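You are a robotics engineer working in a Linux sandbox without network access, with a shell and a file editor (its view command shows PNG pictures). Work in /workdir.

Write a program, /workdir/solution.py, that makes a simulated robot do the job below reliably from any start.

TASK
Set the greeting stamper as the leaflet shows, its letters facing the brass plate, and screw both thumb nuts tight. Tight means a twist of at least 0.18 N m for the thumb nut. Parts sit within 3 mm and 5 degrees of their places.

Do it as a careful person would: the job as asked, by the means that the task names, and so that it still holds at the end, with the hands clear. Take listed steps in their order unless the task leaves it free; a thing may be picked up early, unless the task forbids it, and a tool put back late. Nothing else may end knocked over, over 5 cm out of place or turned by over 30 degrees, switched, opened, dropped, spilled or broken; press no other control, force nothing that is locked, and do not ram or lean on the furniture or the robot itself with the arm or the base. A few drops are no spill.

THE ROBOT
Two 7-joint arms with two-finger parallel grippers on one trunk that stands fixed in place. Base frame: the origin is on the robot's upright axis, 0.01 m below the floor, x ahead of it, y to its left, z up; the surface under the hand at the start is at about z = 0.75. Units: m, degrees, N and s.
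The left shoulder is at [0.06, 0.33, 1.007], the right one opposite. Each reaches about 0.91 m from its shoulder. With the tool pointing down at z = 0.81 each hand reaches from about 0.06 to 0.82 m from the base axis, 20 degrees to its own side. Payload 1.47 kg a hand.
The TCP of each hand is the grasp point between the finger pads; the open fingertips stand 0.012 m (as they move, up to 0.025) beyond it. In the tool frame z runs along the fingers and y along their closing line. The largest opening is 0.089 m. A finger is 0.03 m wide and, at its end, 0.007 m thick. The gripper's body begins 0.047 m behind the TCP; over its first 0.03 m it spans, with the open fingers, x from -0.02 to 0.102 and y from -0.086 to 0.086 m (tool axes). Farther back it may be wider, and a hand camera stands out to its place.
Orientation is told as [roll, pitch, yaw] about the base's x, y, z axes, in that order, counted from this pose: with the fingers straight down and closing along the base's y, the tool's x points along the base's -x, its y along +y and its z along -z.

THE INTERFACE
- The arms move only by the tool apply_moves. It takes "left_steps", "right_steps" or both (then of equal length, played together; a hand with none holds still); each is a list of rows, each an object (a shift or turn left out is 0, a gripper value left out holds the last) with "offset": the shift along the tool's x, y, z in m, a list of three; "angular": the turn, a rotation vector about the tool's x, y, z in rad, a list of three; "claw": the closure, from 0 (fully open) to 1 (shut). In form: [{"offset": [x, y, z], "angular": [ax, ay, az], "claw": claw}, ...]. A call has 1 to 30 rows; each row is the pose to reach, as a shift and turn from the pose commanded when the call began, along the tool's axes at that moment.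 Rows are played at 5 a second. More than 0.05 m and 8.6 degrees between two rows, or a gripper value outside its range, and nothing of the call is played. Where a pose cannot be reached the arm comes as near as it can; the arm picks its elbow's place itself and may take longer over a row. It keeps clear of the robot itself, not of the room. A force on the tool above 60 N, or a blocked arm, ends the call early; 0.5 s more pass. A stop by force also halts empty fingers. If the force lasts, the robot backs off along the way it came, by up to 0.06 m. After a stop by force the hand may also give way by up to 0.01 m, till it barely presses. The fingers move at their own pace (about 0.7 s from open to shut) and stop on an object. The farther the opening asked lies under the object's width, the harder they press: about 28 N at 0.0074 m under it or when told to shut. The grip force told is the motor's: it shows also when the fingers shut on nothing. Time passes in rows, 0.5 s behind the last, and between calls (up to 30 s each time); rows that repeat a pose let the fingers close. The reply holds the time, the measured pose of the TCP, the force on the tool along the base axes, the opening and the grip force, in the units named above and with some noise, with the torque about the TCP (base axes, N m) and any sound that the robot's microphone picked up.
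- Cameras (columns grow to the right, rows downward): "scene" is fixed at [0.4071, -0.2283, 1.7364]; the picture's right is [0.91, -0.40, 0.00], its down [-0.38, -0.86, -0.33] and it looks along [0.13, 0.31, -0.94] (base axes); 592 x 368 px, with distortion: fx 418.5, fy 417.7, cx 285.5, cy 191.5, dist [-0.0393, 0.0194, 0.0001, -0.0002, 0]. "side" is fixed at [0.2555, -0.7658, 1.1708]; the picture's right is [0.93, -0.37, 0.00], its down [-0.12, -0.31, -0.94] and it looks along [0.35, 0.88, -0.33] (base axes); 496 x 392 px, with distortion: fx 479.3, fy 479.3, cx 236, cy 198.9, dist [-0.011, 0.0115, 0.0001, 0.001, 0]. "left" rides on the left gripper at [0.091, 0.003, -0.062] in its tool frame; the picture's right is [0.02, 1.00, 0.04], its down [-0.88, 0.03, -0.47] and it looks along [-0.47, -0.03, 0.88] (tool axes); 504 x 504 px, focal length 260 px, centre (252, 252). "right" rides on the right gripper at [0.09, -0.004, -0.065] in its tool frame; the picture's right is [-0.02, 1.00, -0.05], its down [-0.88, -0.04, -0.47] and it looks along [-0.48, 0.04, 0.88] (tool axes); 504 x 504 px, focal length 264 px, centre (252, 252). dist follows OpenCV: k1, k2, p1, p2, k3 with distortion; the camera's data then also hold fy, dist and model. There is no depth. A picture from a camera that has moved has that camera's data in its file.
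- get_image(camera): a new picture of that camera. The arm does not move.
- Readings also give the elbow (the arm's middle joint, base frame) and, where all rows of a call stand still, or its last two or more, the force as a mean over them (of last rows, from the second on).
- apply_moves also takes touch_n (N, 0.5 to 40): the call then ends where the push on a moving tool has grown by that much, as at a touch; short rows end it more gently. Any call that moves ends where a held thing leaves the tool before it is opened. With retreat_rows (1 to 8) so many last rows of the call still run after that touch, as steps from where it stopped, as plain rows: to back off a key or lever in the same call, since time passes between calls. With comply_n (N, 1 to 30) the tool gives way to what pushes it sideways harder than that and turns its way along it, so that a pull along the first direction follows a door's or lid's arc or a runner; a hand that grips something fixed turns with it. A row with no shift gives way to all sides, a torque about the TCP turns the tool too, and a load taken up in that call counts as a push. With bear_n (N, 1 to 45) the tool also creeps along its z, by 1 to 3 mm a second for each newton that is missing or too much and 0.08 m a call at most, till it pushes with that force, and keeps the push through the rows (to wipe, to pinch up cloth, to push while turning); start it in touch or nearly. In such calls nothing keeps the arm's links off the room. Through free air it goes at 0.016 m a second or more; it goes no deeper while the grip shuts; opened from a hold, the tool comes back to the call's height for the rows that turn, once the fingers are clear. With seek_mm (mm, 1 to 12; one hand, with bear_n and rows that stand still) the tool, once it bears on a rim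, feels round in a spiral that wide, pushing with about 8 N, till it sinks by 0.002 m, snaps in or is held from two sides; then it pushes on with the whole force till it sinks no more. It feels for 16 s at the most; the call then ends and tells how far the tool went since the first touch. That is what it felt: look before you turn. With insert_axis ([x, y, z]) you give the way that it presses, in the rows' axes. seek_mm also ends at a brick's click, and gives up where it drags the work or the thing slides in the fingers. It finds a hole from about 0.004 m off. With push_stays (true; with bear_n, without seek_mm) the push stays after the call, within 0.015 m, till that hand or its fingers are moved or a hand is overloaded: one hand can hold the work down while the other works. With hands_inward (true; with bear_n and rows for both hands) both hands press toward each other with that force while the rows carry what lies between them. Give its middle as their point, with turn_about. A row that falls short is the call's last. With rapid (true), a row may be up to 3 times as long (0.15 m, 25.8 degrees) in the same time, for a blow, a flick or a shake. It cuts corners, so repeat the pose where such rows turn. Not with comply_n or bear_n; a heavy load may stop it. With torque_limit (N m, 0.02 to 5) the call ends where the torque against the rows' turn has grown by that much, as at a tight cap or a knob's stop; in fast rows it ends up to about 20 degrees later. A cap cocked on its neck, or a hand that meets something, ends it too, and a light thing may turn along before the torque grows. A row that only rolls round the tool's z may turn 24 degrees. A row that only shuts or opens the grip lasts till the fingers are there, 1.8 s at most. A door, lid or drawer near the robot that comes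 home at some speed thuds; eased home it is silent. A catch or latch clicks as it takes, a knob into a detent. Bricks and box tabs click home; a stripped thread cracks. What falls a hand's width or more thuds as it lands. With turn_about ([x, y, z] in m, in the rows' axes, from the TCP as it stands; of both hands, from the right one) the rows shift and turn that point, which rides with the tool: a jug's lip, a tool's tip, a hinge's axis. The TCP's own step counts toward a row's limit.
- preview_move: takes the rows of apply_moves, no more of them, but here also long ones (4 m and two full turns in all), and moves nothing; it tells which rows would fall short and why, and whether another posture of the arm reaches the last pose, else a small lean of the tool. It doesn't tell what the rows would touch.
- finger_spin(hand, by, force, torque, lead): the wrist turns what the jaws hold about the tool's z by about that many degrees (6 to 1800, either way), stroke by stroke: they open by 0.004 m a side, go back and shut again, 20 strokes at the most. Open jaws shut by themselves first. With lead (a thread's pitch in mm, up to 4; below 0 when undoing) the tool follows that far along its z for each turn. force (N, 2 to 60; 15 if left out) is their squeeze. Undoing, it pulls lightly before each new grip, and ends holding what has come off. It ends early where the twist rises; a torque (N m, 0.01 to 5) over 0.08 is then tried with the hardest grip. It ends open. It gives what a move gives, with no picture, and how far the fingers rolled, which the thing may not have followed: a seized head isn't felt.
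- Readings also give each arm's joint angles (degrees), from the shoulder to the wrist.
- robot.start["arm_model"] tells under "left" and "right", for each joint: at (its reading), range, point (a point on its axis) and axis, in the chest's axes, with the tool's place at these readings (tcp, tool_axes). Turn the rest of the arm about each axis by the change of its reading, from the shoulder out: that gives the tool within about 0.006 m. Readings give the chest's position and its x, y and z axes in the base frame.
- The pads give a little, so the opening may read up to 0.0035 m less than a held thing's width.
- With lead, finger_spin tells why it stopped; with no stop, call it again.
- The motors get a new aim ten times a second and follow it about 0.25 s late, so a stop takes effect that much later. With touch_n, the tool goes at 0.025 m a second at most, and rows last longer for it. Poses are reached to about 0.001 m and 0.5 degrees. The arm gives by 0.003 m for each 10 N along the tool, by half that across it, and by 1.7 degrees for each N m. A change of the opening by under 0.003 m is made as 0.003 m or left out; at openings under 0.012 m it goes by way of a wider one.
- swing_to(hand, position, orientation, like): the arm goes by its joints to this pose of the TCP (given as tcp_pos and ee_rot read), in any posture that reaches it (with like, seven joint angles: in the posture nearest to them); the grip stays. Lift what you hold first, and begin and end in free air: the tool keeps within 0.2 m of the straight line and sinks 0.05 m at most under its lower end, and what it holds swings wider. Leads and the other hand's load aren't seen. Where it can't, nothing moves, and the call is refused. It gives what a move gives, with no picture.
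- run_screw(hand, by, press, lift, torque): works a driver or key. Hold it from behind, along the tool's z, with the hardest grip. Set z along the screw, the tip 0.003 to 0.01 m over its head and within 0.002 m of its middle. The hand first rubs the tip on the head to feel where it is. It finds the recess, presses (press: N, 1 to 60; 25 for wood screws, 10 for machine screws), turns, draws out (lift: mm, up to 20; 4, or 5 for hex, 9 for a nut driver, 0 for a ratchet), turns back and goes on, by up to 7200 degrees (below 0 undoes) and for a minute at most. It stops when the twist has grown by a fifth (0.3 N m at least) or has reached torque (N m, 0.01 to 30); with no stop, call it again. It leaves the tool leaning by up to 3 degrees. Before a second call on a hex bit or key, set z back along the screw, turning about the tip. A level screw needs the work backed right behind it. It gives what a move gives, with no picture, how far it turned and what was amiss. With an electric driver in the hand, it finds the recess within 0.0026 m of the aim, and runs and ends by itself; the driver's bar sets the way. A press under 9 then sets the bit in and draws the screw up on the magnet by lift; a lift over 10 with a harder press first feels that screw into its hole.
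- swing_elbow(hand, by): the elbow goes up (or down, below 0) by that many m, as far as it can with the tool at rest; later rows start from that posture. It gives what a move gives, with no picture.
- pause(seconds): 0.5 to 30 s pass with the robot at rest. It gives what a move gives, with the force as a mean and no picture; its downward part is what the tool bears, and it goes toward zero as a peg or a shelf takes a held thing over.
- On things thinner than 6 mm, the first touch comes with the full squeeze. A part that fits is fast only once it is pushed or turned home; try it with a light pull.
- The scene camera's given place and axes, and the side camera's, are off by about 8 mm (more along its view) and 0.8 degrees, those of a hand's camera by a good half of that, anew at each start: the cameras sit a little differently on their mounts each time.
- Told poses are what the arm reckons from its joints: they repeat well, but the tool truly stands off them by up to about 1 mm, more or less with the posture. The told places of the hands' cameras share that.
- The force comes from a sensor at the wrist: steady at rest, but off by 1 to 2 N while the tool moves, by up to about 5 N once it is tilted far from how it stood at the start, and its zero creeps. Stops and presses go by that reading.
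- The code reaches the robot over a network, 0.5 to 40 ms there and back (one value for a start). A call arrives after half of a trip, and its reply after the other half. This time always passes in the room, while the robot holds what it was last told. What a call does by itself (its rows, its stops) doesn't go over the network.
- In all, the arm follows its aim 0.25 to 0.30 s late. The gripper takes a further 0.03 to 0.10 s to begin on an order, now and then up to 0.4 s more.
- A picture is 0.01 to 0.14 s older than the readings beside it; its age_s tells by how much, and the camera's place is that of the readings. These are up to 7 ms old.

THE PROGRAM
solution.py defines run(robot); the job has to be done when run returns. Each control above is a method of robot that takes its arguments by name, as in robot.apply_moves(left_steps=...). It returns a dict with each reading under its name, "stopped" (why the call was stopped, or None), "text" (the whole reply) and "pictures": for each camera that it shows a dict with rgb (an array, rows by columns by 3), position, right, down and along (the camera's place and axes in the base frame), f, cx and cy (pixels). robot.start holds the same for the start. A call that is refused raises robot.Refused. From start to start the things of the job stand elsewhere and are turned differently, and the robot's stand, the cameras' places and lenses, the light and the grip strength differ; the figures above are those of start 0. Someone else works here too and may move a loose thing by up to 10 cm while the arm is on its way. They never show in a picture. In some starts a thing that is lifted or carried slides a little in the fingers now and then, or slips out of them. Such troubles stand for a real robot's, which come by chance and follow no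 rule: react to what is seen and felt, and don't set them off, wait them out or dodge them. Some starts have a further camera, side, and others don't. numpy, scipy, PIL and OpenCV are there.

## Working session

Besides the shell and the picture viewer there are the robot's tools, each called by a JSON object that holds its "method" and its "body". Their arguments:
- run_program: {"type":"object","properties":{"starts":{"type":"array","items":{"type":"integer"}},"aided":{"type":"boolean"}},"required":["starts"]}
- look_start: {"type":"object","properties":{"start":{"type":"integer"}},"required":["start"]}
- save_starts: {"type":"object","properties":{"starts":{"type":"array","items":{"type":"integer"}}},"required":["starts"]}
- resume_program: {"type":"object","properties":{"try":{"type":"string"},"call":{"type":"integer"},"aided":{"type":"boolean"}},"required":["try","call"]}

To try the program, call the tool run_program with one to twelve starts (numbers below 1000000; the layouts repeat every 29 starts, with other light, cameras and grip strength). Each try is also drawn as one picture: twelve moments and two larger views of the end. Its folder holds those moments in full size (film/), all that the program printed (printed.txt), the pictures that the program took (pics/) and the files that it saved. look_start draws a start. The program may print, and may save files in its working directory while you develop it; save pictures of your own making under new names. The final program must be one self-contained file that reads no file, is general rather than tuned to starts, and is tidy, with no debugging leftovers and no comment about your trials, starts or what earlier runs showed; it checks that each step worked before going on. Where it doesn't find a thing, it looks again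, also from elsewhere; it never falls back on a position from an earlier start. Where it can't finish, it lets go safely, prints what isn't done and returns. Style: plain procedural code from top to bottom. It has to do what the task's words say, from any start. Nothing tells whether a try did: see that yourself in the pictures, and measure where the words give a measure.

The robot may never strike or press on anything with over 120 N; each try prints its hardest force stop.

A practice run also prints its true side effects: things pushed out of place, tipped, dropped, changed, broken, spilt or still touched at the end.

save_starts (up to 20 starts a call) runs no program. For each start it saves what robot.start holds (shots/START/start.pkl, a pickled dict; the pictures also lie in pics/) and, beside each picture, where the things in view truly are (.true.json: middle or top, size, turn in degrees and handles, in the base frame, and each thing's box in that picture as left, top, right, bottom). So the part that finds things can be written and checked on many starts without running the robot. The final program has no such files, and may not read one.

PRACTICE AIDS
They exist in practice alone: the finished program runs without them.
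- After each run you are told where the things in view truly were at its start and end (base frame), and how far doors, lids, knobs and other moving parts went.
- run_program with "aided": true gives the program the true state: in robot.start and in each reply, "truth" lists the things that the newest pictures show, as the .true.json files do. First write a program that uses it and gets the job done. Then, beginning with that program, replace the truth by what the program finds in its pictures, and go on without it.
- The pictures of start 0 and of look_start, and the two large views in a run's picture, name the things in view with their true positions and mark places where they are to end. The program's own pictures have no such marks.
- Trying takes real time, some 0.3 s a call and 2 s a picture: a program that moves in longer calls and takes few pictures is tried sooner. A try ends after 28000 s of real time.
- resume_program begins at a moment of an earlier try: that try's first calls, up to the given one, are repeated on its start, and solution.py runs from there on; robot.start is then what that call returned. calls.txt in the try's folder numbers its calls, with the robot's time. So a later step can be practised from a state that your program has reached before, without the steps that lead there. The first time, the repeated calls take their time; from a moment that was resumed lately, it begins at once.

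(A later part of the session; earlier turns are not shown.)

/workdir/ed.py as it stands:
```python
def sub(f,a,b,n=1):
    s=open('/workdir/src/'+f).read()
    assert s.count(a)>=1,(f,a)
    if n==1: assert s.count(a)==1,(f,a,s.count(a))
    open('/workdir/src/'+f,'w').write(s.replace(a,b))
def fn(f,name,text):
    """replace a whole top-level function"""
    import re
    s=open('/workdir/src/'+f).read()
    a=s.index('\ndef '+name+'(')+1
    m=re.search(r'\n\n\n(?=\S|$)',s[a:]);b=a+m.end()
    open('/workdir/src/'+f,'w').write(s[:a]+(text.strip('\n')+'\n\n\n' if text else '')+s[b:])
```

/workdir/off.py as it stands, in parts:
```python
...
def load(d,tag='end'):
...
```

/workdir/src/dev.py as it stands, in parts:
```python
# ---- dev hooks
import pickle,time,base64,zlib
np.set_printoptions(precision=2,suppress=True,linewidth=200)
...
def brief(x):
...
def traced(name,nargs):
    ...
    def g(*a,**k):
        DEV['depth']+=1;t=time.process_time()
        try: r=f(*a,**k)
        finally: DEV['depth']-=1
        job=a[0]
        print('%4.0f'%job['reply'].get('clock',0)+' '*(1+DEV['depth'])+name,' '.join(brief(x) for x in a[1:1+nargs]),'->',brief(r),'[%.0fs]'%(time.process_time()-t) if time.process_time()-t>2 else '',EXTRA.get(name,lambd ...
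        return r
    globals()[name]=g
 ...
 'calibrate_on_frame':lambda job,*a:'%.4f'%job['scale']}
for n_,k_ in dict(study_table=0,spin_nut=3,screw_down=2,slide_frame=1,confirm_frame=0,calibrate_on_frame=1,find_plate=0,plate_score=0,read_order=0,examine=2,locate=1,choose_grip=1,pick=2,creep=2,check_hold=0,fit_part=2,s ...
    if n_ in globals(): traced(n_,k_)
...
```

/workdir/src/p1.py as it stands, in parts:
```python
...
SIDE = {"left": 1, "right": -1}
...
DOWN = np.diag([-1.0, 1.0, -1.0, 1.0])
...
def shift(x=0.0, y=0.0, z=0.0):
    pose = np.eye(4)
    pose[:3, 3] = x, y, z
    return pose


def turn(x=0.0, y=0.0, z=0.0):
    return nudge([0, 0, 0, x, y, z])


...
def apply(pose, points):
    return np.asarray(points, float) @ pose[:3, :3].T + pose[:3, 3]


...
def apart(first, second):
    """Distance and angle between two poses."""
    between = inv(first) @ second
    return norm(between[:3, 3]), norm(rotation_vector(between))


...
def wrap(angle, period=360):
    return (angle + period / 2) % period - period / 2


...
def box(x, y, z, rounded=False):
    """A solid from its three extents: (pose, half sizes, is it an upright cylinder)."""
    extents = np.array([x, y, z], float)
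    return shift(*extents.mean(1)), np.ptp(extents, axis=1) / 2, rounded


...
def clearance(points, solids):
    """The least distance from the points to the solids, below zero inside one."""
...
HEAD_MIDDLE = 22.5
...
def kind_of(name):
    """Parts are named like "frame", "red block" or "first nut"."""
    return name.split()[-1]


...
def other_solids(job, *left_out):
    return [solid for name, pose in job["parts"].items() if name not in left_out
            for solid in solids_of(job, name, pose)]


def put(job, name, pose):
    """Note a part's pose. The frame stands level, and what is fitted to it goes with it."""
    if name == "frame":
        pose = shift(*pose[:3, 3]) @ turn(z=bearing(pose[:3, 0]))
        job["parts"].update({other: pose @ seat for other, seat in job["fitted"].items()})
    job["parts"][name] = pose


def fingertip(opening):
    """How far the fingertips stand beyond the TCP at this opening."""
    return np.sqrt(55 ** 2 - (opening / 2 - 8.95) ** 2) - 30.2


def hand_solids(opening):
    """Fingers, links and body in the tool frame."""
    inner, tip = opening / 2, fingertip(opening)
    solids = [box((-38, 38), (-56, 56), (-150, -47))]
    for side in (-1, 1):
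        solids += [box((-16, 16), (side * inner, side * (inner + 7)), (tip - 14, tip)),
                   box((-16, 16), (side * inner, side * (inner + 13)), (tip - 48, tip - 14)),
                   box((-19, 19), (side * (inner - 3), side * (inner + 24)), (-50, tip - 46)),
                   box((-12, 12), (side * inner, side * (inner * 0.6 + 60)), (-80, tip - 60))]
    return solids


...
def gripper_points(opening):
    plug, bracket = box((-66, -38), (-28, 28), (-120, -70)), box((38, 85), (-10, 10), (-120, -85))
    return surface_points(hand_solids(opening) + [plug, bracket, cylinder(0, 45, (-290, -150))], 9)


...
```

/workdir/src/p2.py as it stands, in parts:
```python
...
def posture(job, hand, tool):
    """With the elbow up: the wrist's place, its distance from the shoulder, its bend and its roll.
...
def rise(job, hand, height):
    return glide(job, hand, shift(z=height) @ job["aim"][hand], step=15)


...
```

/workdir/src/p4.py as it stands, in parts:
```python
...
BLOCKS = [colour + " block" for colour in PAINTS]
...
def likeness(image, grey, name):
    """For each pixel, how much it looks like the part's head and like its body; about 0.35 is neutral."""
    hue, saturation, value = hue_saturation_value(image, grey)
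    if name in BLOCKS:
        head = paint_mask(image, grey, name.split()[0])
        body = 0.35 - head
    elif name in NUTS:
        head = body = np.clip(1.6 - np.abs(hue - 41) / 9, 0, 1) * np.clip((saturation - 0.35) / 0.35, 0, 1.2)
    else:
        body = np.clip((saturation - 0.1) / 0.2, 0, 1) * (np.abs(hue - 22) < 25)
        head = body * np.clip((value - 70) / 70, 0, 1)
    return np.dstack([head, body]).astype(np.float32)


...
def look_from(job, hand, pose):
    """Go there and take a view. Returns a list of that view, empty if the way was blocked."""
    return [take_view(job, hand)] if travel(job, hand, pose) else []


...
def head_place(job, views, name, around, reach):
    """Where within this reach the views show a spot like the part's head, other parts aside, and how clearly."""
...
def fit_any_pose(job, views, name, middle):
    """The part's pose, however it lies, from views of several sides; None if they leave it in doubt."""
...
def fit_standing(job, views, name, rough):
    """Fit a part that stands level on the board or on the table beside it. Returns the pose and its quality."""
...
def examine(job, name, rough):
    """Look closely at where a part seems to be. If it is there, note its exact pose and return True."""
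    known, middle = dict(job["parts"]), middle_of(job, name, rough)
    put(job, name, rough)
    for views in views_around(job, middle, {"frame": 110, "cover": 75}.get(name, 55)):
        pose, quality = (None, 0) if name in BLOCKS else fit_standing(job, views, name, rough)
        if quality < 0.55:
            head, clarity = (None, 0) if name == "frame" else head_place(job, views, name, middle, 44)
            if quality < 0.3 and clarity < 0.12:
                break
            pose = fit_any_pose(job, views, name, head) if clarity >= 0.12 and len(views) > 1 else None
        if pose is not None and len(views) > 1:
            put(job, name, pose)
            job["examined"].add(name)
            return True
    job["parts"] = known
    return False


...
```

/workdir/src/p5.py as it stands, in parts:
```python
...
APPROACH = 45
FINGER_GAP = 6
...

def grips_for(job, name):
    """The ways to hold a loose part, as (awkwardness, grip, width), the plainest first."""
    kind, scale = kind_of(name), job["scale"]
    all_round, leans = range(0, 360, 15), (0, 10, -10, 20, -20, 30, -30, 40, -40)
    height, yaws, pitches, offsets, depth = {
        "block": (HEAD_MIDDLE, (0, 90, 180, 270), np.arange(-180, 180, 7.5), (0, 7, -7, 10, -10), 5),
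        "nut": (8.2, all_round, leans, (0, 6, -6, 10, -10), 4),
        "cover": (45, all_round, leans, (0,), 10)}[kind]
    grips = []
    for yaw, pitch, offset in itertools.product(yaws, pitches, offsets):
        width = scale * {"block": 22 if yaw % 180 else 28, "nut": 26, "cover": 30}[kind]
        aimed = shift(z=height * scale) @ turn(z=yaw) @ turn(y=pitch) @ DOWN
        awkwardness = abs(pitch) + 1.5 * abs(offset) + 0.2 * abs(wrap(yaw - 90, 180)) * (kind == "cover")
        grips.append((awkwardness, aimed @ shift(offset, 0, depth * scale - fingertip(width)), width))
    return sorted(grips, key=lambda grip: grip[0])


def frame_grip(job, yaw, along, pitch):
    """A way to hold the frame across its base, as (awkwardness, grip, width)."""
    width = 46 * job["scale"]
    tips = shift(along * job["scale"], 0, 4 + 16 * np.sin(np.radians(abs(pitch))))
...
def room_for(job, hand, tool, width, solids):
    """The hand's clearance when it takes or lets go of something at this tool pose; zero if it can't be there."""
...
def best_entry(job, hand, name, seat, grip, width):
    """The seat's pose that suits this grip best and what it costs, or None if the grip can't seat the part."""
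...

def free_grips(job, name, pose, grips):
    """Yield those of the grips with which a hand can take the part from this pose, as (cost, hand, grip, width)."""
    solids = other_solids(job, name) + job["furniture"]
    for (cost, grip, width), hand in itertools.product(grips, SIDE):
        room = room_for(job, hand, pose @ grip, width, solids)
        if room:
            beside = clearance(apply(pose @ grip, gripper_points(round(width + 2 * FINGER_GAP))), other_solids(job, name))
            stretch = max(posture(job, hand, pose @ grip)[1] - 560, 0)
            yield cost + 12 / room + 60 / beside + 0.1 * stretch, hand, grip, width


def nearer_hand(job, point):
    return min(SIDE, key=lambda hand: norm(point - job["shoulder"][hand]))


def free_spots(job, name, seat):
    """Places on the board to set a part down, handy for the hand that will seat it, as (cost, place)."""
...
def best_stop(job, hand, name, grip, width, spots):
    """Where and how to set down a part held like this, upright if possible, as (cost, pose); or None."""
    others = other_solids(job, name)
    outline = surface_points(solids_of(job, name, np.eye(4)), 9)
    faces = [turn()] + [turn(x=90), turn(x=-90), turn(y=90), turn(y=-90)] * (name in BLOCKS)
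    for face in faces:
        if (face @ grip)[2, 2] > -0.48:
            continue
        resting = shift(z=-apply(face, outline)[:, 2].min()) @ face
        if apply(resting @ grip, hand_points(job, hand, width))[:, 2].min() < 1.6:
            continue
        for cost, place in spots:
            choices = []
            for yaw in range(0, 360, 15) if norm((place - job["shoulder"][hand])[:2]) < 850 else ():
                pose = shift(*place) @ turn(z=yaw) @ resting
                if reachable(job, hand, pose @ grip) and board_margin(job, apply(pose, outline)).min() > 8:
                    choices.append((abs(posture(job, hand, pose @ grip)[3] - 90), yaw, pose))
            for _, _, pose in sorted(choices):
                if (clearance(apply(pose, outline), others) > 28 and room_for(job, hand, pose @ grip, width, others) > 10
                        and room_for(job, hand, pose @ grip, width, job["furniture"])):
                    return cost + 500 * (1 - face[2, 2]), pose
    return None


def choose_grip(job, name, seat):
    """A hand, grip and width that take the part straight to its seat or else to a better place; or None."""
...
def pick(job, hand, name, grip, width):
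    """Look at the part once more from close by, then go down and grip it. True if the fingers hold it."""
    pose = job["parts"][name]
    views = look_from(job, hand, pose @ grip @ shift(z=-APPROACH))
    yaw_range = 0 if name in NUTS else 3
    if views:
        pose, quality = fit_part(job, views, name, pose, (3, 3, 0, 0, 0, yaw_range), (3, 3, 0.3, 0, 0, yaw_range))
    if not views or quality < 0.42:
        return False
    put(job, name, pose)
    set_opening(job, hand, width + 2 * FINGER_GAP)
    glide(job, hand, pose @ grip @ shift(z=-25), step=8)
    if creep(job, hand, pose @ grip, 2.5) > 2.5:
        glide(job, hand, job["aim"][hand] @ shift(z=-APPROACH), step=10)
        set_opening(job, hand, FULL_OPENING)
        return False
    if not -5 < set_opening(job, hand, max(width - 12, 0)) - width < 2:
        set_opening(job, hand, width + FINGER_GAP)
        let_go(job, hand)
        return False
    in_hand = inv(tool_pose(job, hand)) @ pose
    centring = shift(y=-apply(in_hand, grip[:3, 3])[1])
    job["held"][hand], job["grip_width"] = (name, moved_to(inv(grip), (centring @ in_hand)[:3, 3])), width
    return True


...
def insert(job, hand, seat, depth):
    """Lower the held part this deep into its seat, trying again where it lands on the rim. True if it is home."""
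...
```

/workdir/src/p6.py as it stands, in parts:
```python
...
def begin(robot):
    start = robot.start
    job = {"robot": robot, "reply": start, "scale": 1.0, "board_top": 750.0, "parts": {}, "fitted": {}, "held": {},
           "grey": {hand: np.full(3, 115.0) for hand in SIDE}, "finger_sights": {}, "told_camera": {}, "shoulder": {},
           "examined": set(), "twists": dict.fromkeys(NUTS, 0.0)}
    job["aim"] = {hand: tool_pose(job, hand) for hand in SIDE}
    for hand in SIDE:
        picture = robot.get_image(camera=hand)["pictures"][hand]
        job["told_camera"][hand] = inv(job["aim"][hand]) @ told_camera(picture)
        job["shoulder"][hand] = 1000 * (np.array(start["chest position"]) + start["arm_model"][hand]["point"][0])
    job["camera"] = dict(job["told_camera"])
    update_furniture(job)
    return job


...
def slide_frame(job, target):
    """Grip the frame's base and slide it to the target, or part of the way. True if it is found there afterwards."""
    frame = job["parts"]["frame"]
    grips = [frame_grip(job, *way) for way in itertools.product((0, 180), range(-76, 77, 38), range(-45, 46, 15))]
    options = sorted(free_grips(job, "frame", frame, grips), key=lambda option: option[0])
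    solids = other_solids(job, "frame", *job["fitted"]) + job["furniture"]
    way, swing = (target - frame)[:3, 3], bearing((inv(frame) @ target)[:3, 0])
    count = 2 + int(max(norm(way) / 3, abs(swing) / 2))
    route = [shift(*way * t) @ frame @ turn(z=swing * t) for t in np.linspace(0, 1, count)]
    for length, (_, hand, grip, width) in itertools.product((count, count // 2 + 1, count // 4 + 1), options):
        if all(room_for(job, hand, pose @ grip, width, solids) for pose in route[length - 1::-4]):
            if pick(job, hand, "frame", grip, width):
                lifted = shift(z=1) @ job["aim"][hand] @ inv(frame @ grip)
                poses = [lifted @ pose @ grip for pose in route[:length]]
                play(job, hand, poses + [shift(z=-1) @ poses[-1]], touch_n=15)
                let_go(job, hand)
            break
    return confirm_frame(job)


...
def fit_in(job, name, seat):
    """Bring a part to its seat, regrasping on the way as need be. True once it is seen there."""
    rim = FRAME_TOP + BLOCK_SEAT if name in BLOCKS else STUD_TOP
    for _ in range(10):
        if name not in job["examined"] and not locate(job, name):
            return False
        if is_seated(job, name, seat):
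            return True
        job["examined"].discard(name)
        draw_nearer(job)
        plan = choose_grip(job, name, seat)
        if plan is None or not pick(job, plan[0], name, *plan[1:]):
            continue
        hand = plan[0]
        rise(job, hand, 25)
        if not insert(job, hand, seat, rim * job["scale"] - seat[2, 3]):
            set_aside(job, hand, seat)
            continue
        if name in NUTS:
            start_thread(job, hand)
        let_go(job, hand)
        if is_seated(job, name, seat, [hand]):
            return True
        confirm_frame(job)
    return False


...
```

View /workdir/v/a.png

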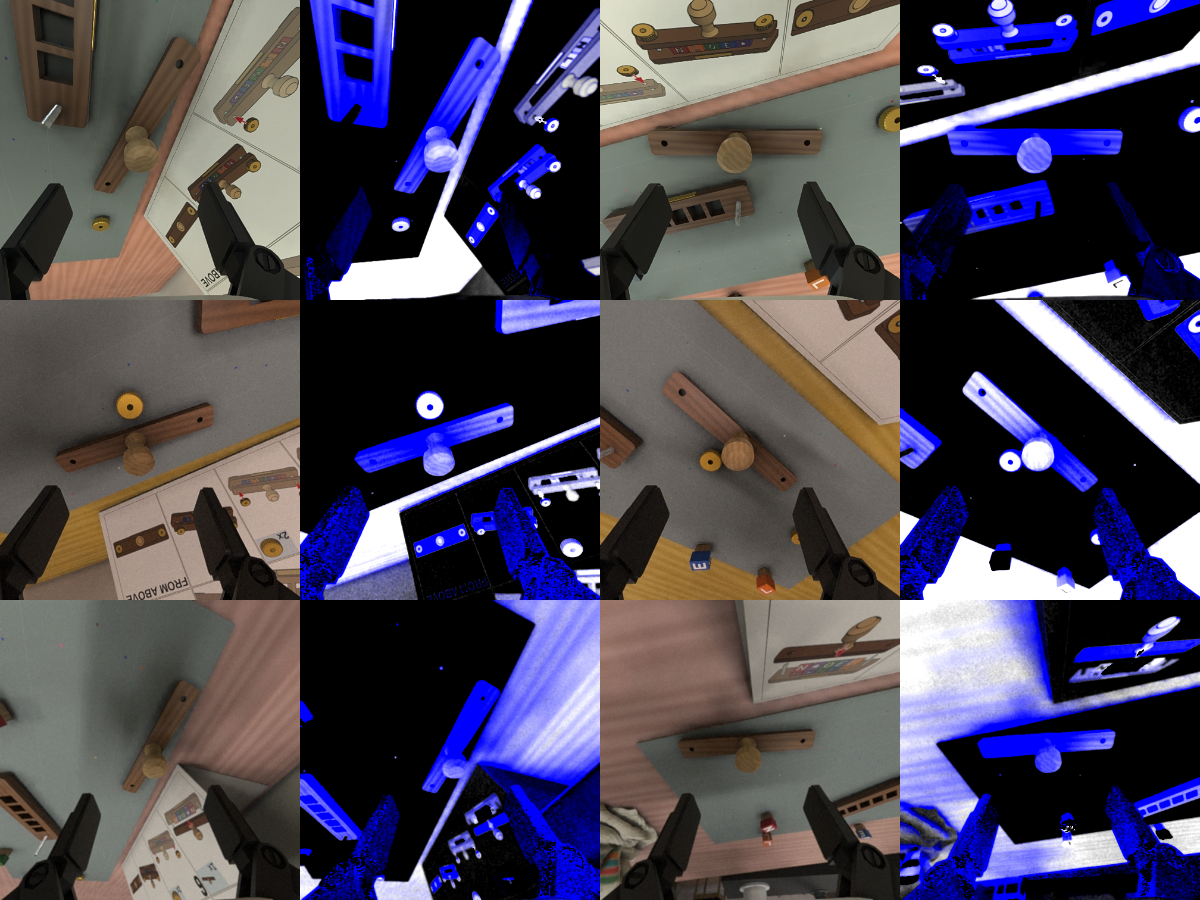

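```bash
cd /workdir && python - <<'E'
from ed import *
sub('p4.py','(value - 70) / 70','(value - 70) / 55')
sub('p4.py','''        pose, quality = (None, 0) if name in BLOCKS else fit_standing(job, views, name, rough)
        if quality < 0.55:
            head, clarity = (None, 0) if name == "frame" else head_place(job, views, name, middle, 44)
            if quality < 0.3 and clarity < 0.12:
                break
            pose = fit_any_pose(job, views, name, head) if clarity >= 0.12 and len(views) > 1 else None
        if pose is not None and len(views) > 1:
            put(job, name, pose)
''','''        standing, quality = (None, 0) if name in BLOCKS else fit_standing(job, views, name, rough)
        head, clarity = (None, 0) if name == "frame" or quality > 0.7 else head_place(job, views, name, middle, 44)
        if quality < 0.3 and clarity < 0.1:
            break
        if len(views) < 2:
            continue
        pose = fit_any_pose(job, views, name, head) if clarity >= 0.1 else None
        if pose is not None or quality > (0.55 if len(views) > 2 else 0.7):
            put(job, name, standing if pose is None else pose)
''')
sub('p1.py','box((-16, 16), (side * inner, side * (inner + 7)), (tip - 14, tip))','box((-15.2, 15.2), (side * inner, side * (inner + 7)), (tip - 14, tip))')
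fn('p5.py','grips_for','''
def grips_for(job, name):
    """The ways to hold a loose part by its head, as (awkwardness, grip, width), the plainest first.

    A bite tells how far the head lies beside the pads' middle and how far the fingertips reach past it.
    """
    kind, scale = kind_of(name), job["scale"]
    height, yaw_step, bites = {"block": (HEAD_MIDDLE, 90, ((0, 5), (7, 5), (10, 5))),
                               "nut": (8.2, 15, ((0, 4), (6, 4), (10, 4), (12.5, 1.5))),
                               "cover": (45, 15, ((0, 10), (8, 6)))}[kind]
    pitches = range(-40, 41, 10) if kind != "block" and job["parts"][name][2, 2] > 0.99 else np.arange(-180, 180, 7.5)
    bites = sorted({(side * offset, depth) for offset, depth in bites for side in (-1, 1)})
    grips = []
    for yaw, pitch, (offset, depth) in itertools.product(range(0, 360, yaw_step), pitches, bites):
        width = scale * {"block": 22 if yaw % 180 else 28, "nut": 26, "cover": 30}[kind]
        aimed = shift(z=height * scale) @ turn(z=yaw) @ turn(y=pitch) @ DOWN
        awkwardness = abs(pitch) + 1.5 * abs(offset) + 30 / depth + 0.2 * abs(wrap(yaw - 90, 180)) * (kind == "cover")
        grips.append((awkwardness, aimed @ shift(offset, 0, depth * scale - fingertip(width)), width))
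    return sorted(grips, key=lambda grip: grip[0])
''')
fn('p5.py','free_grips','''
def free_grips(job, name, pose, grips):
    """Yield those of the grips with which a hand can take the part from this pose, as (cost, hand, grip, width).

    A grip that was tried at that very place before costs more, so that a failure isn't repeated.
    """
    others = other_solids(job, name)
    for (cost, grip, width), hand in itertools.product(grips, SIDE):
        tool = pose @ grip
        room = room_for(job, hand, tool, width, others + job["furniture"])
        if room:
            beside = clearance(apply(tool, gripper_points(round(width + 2 * FINGER_GAP))), others)
            stretch = max(posture(job, hand, tool)[1] - 560, 0)
            repeats = sum(np.less(apart(tool, tried), (12, 25)).all() for tried in job["tried"].get(name, ()))
            yield cost + 12 / room + 60 / beside + 0.1 * stretch + 50 * repeats, hand, grip, width
''')
sub('p5.py','''    faces = [turn()] + [turn(x=90), turn(x=-90), turn(y=90), turn(y=-90)] * (name in BLOCKS)
    for face in faces:''','''    for angle in (0,) if name == "cover" else (0, 90, -90):
        face = turn(*angle * grip[:3, 1])''')
sub('p5.py','''    pose = job["parts"][name]
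    views = look_from(job, hand, pose @ grip @ shift(z=-APPROACH))''','''    pose = job["parts"][name]
    job["tried"].setdefault(name, []).append(pose @ grip)
    views = look_from(job, hand, pose @ grip @ shift(z=-APPROACH))''')
sub('p6.py','"examined": set(),','"examined": set(), "tried": {},')
sub('p6.py','''        rise(job, hand, 25)
        if not insert(''','''        if rise(job, hand, 25) or not insert(''')
sub('dev.py','creep=2,','creep=2,fit_any_pose=2,')
sub('dev.py','''        job=a[0]
''','''        job=a[0]
        if name=='fit_part' and sys._getframe(1).f_code.co_name=='fit_any_pose': return r
''')
sub('dev.py','import pickle,','import sys,pickle,')
E
cat > t11.py <<'E'
from off import *
for r,ns,rough in [('023_start26',(107,108,109),shift(702.2,-60.2,741)),('023_start15',(192,193,194),shift(637,-38,737.4)),('023_start1',(77,78,79),shift(674,-68,799))]:
    job,V=load('runs/'+r);job['held']={};job['tried']={};name='first nut';vs=[V[n] for n in ns]
    job['parts'][name]=fit_any_pose(job,vs,name,head_place(job,vs,name,rough[:3,3],44)[0])
    seat=shift((78 if r!='023_start15' else -78)*job['scale'],0,47.6*job['scale'])
    for k in range(5):
        t=time.process_time();plan=choose_grip(job,name,seat)
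        print(r,brief(job['parts'][name]),brief(plan),'%.0fs'%(time.process_time()-t))
        if not plan or best_entry(job,plan[0],name,seat,*plan[1:]): break
        stop=best_stop(job,plan[0],name,*plan[1:],free_spots(job,name,seat));print('    ',brief(job['parts'][name]@plan[1]),brief(stop[1]@plan[1]))
        job['parts'][name]=stop[1]
E
python t11.py
```

```text
023_start26 <702.0 -60.0 752.1 v0.0,-0.0 y-111.5> None 3s
023_start15 <640.9 -37.9 754.4 v6.9,42.6 y41.7> None 3s
023_start1 <672.8 -72.8 800.1 ^-41.4,7.0 y136.9> (left <-7.1 7.1 28.9 v-0.0,0.0 y-45.0> 26.70) 5s
     <676.8 -61.2 828.2 v-41.4,7.0 y91.9> <587.8 -125.3 780.8 v-0.0,0.0 y45.0>
023_start1 <594.8 -118.2 751.8 ^-0.0,0.0 y90.0> (right <0.0 0.0 28.9 v-0.0,0.0 y105.0> 26.70) 7s
```

```bash
cd /workdir && cat build.sh && wc -l src/*.py
```

```text
#!/bin/bash
cd /workdir; cat src/p[1-5].py src/p5b.py src/p6.py src/dev.py src/$1.py > solution.py; python -c "import solution"
   53 src/dev.py
  279 src/p1.py
  158 src/p2.py
  201 src/p3.py
  527 src/p4.py
  294 src/p5.py
   82 src/p5b.py
  222 src/p6.py
   10 src/x1.py
   18 src/x2.py
   37 src/x3.py
 1881 total
```

```bash
cd /workdir && cat src/p1.py src/p2.py
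```

```text
"""Assemble the greeting stamper: five type blocks, the cover and two thumb nuts.

Lengths are in mm and angles in degrees, except at the robot's interface.
Poses are 4x4 matrices in the base frame. All that is known is kept in the dict `job`.
"""
import functools
import itertools

import cv2
import numpy as np
from numpy.linalg import inv, norm
from scipy.spatial.transform import Rotation

SIDE = {"left": 1, "right": -1}
OTHER = {"left": "right", "right": "left"}
DOWN = np.diag([-1.0, 1.0, -1.0, 1.0])
UP = np.array([0.0, 0.0, 1.0])


# ---------------------------------------------------------------- geometry

def nudge(values):
    """Pose(s) from shift and rotation vector, given as the last axis of six values."""
    values = np.asarray(values, float)
    rows = values.reshape(-1, 6)
    poses = np.tile(np.eye(4), (len(rows), 1, 1))
    poses[:, :3, :3] = Rotation.from_rotvec(rows[:, 3:], degrees=True).as_matrix()
    poses[:, :3, 3] = rows[:, :3]
    return poses.reshape(values.shape[:-1] + (4, 4))


def shift(x=0.0, y=0.0, z=0.0):
    pose = np.eye(4)
    pose[:3, 3] = x, y, z
    return pose


def turn(x=0.0, y=0.0, z=0.0):
    return nudge([0, 0, 0, x, y, z])


def moved_to(pose, position):
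    return shift(*(position - pose[:3, 3])) @ pose


def apply(pose, points):
    return np.asarray(points, float) @ pose[:3, :3].T + pose[:3, 3]


def rotation_vector(pose):
    return Rotation.from_matrix(pose[:3, :3]).as_rotvec(degrees=True)


def apart(first, second):
    """Distance and angle between two poses."""
    between = inv(first) @ second
    return norm(between[:3, 3]), norm(rotation_vector(between))


def unit(vector):
    return vector / np.maximum(norm(vector, axis=-1, keepdims=True), 1e-9)


def bearing(vector):
    return np.degrees(np.arctan2(vector[1], vector[0]))


def wrap(angle, period=360):
    return (angle + period / 2) % period - period / 2


def lean_of(axis):
    """The rotation vector that tips the vertical over into this axis."""
    angle = np.degrees(np.arccos(np.clip(axis[2], -1, 1)))
    return unit(np.array([-axis[1], axis[0], 0.0])) * angle


def lean_and_yaw(pose):
    lean = lean_of(pose[:3, 2])
    return lean, bearing((turn(*-lean) @ pose)[:3, 0])


def box(x, y, z, rounded=False):
    """A solid from its three extents: (pose, half sizes, is it an upright cylinder)."""
    extents = np.array([x, y, z], float)
    return shift(*extents.mean(1)), np.ptp(extents, axis=1) / 2, rounded


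def cylinder(x, radius, z):
    return box((x - radius, x + radius), (-radius, radius), z, True)


def clearance(points, solids):
    """The least distance from the points to the solids, below zero inside one."""
    least = np.inf
    middle = points.mean(0)
    extent = norm(points - middle, axis=1).max()
    for pose, half, rounded in solids:
        if norm(pose[:3, 3] - middle) - norm(half) - extent > min(least, 40):
            continue
        local = (points - pose[:3, 3]) @ pose[:3, :3]
        over = np.abs(local) - half
        if rounded:
            over = np.c_[np.hypot(local[:, 0], local[:, 1]) - half[0], over[:, 2]]
        least = min(least, (norm(np.maximum(over, 0), axis=1) + np.minimum(over.max(1), 0)).min())
    return min(least, 40)


def hidden(eye, points, solids, margin):
    """Which points the solids, grown by the margin, hide from the eye, or from each of a column of eyes."""
    covered = np.zeros(np.shape(points - eye)[:-1], bool)
    for pose, half, rounded in solids:
        origin = (eye - pose[:3, 3]) @ pose[:3, :3]
        rays = (points - pose[:3, 3]) @ pose[:3, :3] - origin
        enter, leave = 0.0, 1.0
        with np.errstate(all="ignore"):
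            for axis in range(3):
                middle, width = -origin[..., axis] / rays[..., axis], (half[axis] + margin) / np.abs(rays[..., axis])
                enter, leave = np.fmax(enter, middle - width), np.fmin(leave, middle + width)
            if rounded:
                a, b, c = ((u * v)[..., :2].sum(-1) for u, v in ((rays, rays), (rays, origin), (origin, origin)))
                root = np.sqrt(b * b - a * (c - (half[0] + margin) ** 2))
                enter, leave = np.maximum(enter, (-b - root) / a), np.minimum(leave, (root - b) / a)
        covered |= enter < leave
    return covered


# ---------------------------------------------------------------- shapes of the parts and the hand
# An edge sample is a point and its direction. The parts' sizes are multiplied by job["scale"].
# The brass plate and the blocks' front letters lie on each part's -y side.
# A loose part's first solid is its head, by which it is gripped, and the second its body.

def line(start, end, count, trim=0.12):
    start, end = np.array(start, float), np.array(end, float)
    points = start + (end - start) * np.linspace(trim, 1 - trim, count)[:, None]
    return np.c_[points, np.tile(unit(end - start), (count, 1))]


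def rectangle(x, length, width, z, counts, trims=(0.14, 0.14)):
    corners = [(x + a * length / 2, b * width / 2, z) for a, b in ((-1, -1), (1, -1), (1, 1), (-1, 1))]
    return np.vstack([line(corners[i], corners[(i + 1) % 4], counts[i % 2], trims[i % 2]) for i in range(4)])


def uprights(length, width, z, count):
    return np.vstack([line((a * length / 2, b * width / 2, z[0]), (a * length / 2, b * width / 2, z[1]), count)
                      for a in (-1, 1) for b in (-1, 1)])


def circle(x, radius, z, count):
    a = np.arange(count) * 2 * np.pi / count
    return np.c_[x + radius * np.cos(a), radius * np.sin(a), 0 * a + z, -np.sin(a), np.cos(a), 0 * a]


POCKETS = (-48, -24, 0, 24, 48)
STUDS = (-78, 78)
FRAME_TOP, BLOCK_TOP, STUD_TOP = 15.5, 30, 50
BLOCK_SEAT, COVER_SEAT, NUT_SEAT, THREAD_START = 1.3, 31.8, 42.1, 47.6
HEAD_MIDDLE = 22.5
HEAD_HALF = np.array([10.8, 13.8, 7.5])

SHAPES = {
    "frame": {
        "solids": [box((-94, 94), (-23, 23), (0, FRAME_TOP))] + [cylinder(x, 3, (0, STUD_TOP)) for x in STUDS],
        "edges": np.vstack([rectangle(0, 187.7, 45.73, FRAME_TOP, (44, 12), (0.04, 0.14)),
                            rectangle(0, 187.7, 46.1, 4.5, (0, 8))]
                           + [line((a * 34, b * 23.05, 4.5), (a * 86, b * 23.05, 4.5), 14, 0)
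                              for a in (-1, 1) for b in (-1, 1)]
                           + [rectangle(x, 18.72, 22.65, FRAME_TOP, (5, 6)) for x in POCKETS]
                           + [circle(x * 1.002, 2, 49.7, 10) for x in STUDS]),
        "barrels": [(x, 3.1, heights, count) for x in STUDS for heights, count in (((17, 44), 8), ((43.5, 48), 4))]},
    "block": {
        "solids": [box((-10.8, 10.8), (-13.8, 13.8), (15, BLOCK_TOP)), box((-9, 9), (-11, 11), (0, 15))],
        "edges": np.vstack([rectangle(0, 21.5, 27.6, 30.35, (9, 11)), rectangle(0, 21.9, 28, 15.3, (9, 11)),
                            rectangle(0, 18.2, 22.1, 3.3, (6, 8)),
                            uprights(21.6, 27.7, (15, BLOCK_TOP), 6), uprights(18.2, 22.1, (3, 15), 5)]),
        "barrels": []},
    "cover": {
        "solids": [cylinder(0, 15, (39, 50)), box((-94, 94), (-14, 14), (0, 10)), cylinder(0, 11, (10, 56))],
        "edges": np.vstack([rectangle(0, 187.65, 27.9, z, (36, 8), (0.04, 0.2)) for z in (0.1, 10)]
                           + [circle(x, 3.2, 10, 14) for x in STUDS] + [circle(0, 14.9, 50, 24)]),
        "barrels": [(0, 14.9, (41, 50), 4)]},
    "nut": {
        "solids": [cylinder(0, 12.9, (4.6, 12)), cylinder(0, 7, (0, 12.9))],
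        "edges": np.vstack([circle(0, 12.75, 4.55, 30), circle(0, 12.1, 12.95, 36), circle(0, 2.9, 12.9, 16),
                            circle(0, 7, 0, 16), circle(0, 2.9, 0, 16)]),
        "barrels": [(0, 12.85, (5, 12), 4)]},
}

# Outline of one finger in the tool frame, fully open and shut.
FINGER_EDGES = {
    "open": np.vstack([line((-14.45, 44.43, -22), (-14.45, 44.43, 6), 24, 0),
                       line((-10.5, 44.29, 10.53), (10.5, 44.29, 10.53), 16, 0),
                       line((15.12, 46.5, 10.53), (15.12, 49.8, 10.53), 5, 0),
                       line((15.85, 51.35, -4), (15.85, 51.35, 7.5), 10, 0)]),
    "shut": np.vstack([line((15.07, 2.2, 22.66), (15.07, 5.2, 22.66), 5, 0),
                       line((15.97, 5.98, 6), (15.97, 5.98, 21), 10, 0),
                       line((10.22, 8, 10.52), (10.22, 11, 10.52), 5, 0),
                       line((8.13, 12.92, -12), (8.13, 12.92, 5), 12, 0)]),
}
FULL_OPENING = 88.8


def kind_of(name):
    """Parts are named like "frame", "red block" or "first nut"."""
    return name.split()[-1]


def solids_of(job, name, pose):
    scale = job["scale"]
    return [(pose @ shift(*place[:3, 3] * scale), half * scale, rounded)
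            for place, half, rounded in SHAPES[kind_of(name)]["solids"]]


def other_solids(job, *left_out):
    return [solid for name, pose in job["parts"].items() if name not in left_out
            for solid in solids_of(job, name, pose)]


def put(job, name, pose):
    """Note a part's pose. The frame stands level, and what is fitted to it goes with it."""
    if name == "frame":
        pose = shift(*pose[:3, 3]) @ turn(z=bearing(pose[:3, 0]))
        job["parts"].update({other: pose @ seat for other, seat in job["fitted"].items()})
    job["parts"][name] = pose


def fingertip(opening):
    """How far the fingertips stand beyond the TCP at this opening."""
    return np.sqrt(55 ** 2 - (opening / 2 - 8.95) ** 2) - 30.2


def hand_solids(opening):
    """Fingers, links and body in the tool frame."""
    inner, tip = opening / 2, fingertip(opening)
    solids = [box((-38, 38), (-56, 56), (-150, -47))]
    for side in (-1, 1):
        solids += [box((-15.2, 15.2), (side * inner, side * (inner + 7)), (tip - 14, tip)),
                   box((-16, 16), (side * inner, side * (inner + 13)), (tip - 48, tip - 14)),
                   box((-19, 19), (side * (inner - 3), side * (inner + 24)), (-50, tip - 46)),
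                   box((-12, 12), (side * inner, side * (inner * 0.6 + 60)), (-80, tip - 60))]
    return solids


def surface_points(solids, spacing):
    clouds = []
    for pose, half, rounded in solids:
        step = spacing * max(1, half.min() / 10)
        grid = np.array(list(itertools.product(*[np.linspace(-1, 1, int(2 * h / step) + 2) for h in half])))
        grid = grid[np.abs(grid).max(1) == 1]
        if rounded:
            grid[:, :2] /= np.maximum(norm(grid[:, :2], axis=1, keepdims=True), 1)
        clouds.append(apply(pose, grid * half))
    return np.vstack(clouds)


@functools.cache
def gripper_points(opening):
    plug, bracket = box((-66, -38), (-28, 28), (-120, -70)), box((38, 85), (-10, 10), (-120, -85))
    return surface_points(hand_solids(opening) + [plug, bracket, cylinder(0, 45, (-290, -150))], 9)


CAMERA_POINTS = surface_points([box((-15, 15), (-15, 15), (-28, 2))], 9)


def hand_points(job, hand, opening):
    """Points all over the hand and its camera, in the tool frame."""
    return np.vstack([gripper_points(round(opening)), apply(job["camera"][hand], CAMERA_POINTS)])


def held_by(job, hand):
    return job["held"][hand][0] if hand in job["held"] else None


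def laden_points(job, hand):
    """Points all over the hand as it is now and over what it holds, in the tool frame."""
    load = [surface_points(solids_of(job, *job["held"][hand]), 9)] if hand in job["held"] else []
    return np.vstack([hand_points(job, hand, opening_of(job, hand))] + load)


# ---------------------------------------------------------------- moving the arms

def tool_pose(job, hand):
    reply = job["reply"]
    pose = shift(*np.array(reply[hand + "_tcp_pos"]) * 1000)
    pose[:3, :3] = Rotation.from_euler("xyz", reply[hand + "_ee_rot"], degrees=True).as_matrix()
    return pose @ DOWN


def opening_of(job, hand):
    return job["reply"][hand + "_width"] * 1000


def heading(job, hand, point):
    return bearing(point - job["shoulder"][hand])


def posture(job, hand, tool):
    """With the elbow up: the wrist's place, its distance from the shoulder, its bend and its roll.

    The roll runs from 0 to 360; the last joint's stops lie at both ends.
    """
    along = tool[:3, 2]
    flange = tool[:3, 3] - 247 * along - job["shoulder"][hand]
    forearm = unit(flange)
    for _ in range(4):
        outward = unit(forearm - (forearm @ along) * along)
        wrist = flange - 76 * outward
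        span = norm(wrist)
        sag = np.arccos(np.clip((span ** 2 + 351.2 ** 2 - 297.7 ** 2) / (2 * span * 351.2), -1, 1)) + 0.2225
        forearm = wrist / span * np.cos(sag) - unit(UP - wrist * wrist[2] / span ** 2) * np.sin(sag)
    roll = SIDE[hand] * -bearing((-outward @ tool[:3, 0], outward @ tool[:3, 1])) % 360
    return wrist + job["shoulder"][hand], span, np.degrees(np.arccos(forearm @ along)), roll


def reachable(job, hand, tool):
    wrist, span, bend, roll = posture(job, hand, tool)
    return (260 < span < 636 and 22 < bend < 140 and 28 < roll < 332
            and wrist[2] > job["board_top"] + 130 and wrist[0] > 230 and SIDE[hand] * tool[1, 3] > -200)


def path_between(job, hand, start, end, start_roll=None, step=35, angle_step=7.5):
    """Poses along the straight way, turning the way round that the wrist's stops allow."""
    lean, yaw = np.transpose(np.array([lean_and_yaw(pose @ DOWN) for pose in (start, end)], object))
    if start_roll is None:
        start_roll = posture(job, hand, start)[3]
    expected = (SIDE[hand] * (posture(job, hand, end)[3] - start_roll)
                + wrap(heading(job, hand, end[:3, 3]) - heading(job, hand, start[:3, 3])))
    swing = expected + wrap(yaw[1] - yaw[0] - expected)
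    way = end[:3, 3] - start[:3, 3]
    count = 1 + int(max(norm(way) / step, (abs(swing) + norm(lean[1] - lean[0])) / angle_step))
    return [shift(*start[:3, 3] + way * t) @ turn(*lean[0] + (lean[1] - lean[0]) * t)
            @ turn(z=yaw[0] + swing * t) @ DOWN for t in np.arange(1, count + 1) / count]


def play(job, hand, poses, opening=None, pressing=False, **options):
    """Send the tool through the poses. Returns why it stopped, or None. A pressing tool need not get there."""
    for first in range(0, len(poses), 30):
        batch = poses[first:first + 30]
        steps = [inv(job["aim"][hand]) @ pose for pose in batch]
        rows = [{"offset": (step[:3, 3] / 1000).tolist(), "angular": np.radians(rotation_vector(step)).tolist()}
                for step in steps]
        if opening is not None:
            rows[0]["claw"] = float(np.clip(1 - opening / FULL_OPENING, 0, 1))
        job["reply"] = job["robot"].apply_moves(**{hand + "_steps": rows}, **options)
        reached, stopped = tool_pose(job, hand), job["reply"]["stopped"]
        error = inv(batch[-1]) @ reached
        error = np.r_[error[:3, 3], rotation_vector(error)]
        # Small errors are mostly the joints' play; larger ones mean that the commanded pose was changed.
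        if pressing and not stopped:
            error *= 0
        elif stopped or np.abs(error).max() > 3:
            error *= np.abs(error) > 0.7
        else:
            error *= np.where(np.abs(error) > 1.2, 0.8, 0.1)
        job["aim"][hand] = batch[-1] @ nudge(error)
        if stopped or norm(error[:3]) > 6:
            return stopped or "fell short"
    return None


def glide(job, hand, target, opening=None, step=35, **options):
    roll = job["reply"][hand + "_joint angles"][6] + 180
    return play(job, hand, path_between(job, hand, job["aim"][hand], target, roll, step), opening, **options)


def set_opening(job, hand, opening):
    play(job, hand, [job["aim"][hand]] * 3, opening)
    return opening_of(job, hand)


def rise(job, hand, height):
    return glide(job, hand, shift(z=height) @ job["aim"][hand], step=15)


def upright_tool(job, hand, position, roll, outward_lean=0.0):
    """A downward tool pose, by the wrist's roll and the fingers' lean away from the shoulder."""
    ahead = heading(job, hand, np.array(position, float))
    return shift(*position) @ turn(z=ahead) @ turn(y=-outward_lean) @ turn(z=SIDE[hand] * roll) @ DOWN


def straighten_arm(job, hand):
    """In free air, bring the arm back to its plain posture with the elbow up."""
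    tool = job["aim"][hand]
    joints = job["reply"][hand + "_joint angles"]
    if abs(joints[2]) < 20:
        return
    like = [float(-SIDE[hand] * heading(job, hand, tool[:3, 3])), 0.0, 0.0, joints[3], 0.0, 70.0,
            float(posture(job, hand, tool)[3] - 180)]
    angles = Rotation.from_matrix((tool @ DOWN)[:3, :3]).as_euler("xyz", degrees=True)
    try:
        job["reply"] = job["robot"].swing_to(hand=hand, position=(tool[:3, 3] / 1000).tolist(),
                                             orientation=angles.tolist(), like=like)
    except job["robot"].Refused:
        return
    if apart(tool_pose(job, hand), tool)[0] > 3:
        job["aim"][hand] = tool_pose(job, hand)


def park(job, hand):
    """Take a hand up and back to its own side, out of the other's way."""
    rest = upright_tool(job, hand, job["shoulder"][hand] + [360, 70 * SIDE[hand], 0], 70)
    if apart(job["aim"][hand], rest)[0] < 10:
        return
    headroom = job["board_top"] + 150 - job["aim"][hand][2, 3]
    if headroom > 0:
        rise(job, hand, headroom)
    glide(job, hand, rest)
    straighten_arm(job, hand)


def travel(job, hand, target):
    """Go up, across and down to the target, no higher than the things on the way ask for. True if it arrived."""
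    if held_by(job, OTHER[hand]) != "frame":
        park(job, OTHER[hand])
    points, solids = laden_points(job, hand), other_solids(job, held_by(job, hand)) + job["furniture"]
    start, roll = job["aim"][hand], job["reply"][hand + "_joint angles"][6] + 180
    ends = min(clearance(apply(pose, points), solids) for pose in (start, target))
    if norm((target - start)[:2, 3]) > 40:
        # Loose parts may have been moved unseen, so a long way leads over the tallest of them.
        solids.append(box((0, 1200), (-900, 900), (0, job["board_top"] + 56)))
    for height in min(start[2, 3], target[2, 3]) + np.arange(0, 200, 12):
        raised = [shift(z=max(0, height - pose[2, 3])) @ pose for pose in (start, target)]
        across = path_between(job, hand, *raised, roll, step=25)
        if all(clearance(apply(pose, points), solids) > np.clip(ends - 3, 12, 18) for pose in raised + across):
            break
    ascent, descent = ([shift(z=z) @ pose for z in np.arange(0, height - pose[2, 3] - 0.1, 15)] + [top]
                       for pose, top in zip((start, target), raised))
    if play(job, hand, ascent[1:] + [raised[0]] + across + descent[::-1]):
        return False
    if abs(job["reply"][hand + "_joint angles"][2]) > 35:
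        try:
            job["reply"] = job["robot"].swing_elbow(hand=hand, by=0.2)
        except job["robot"].Refused:
            pass
    return True
```

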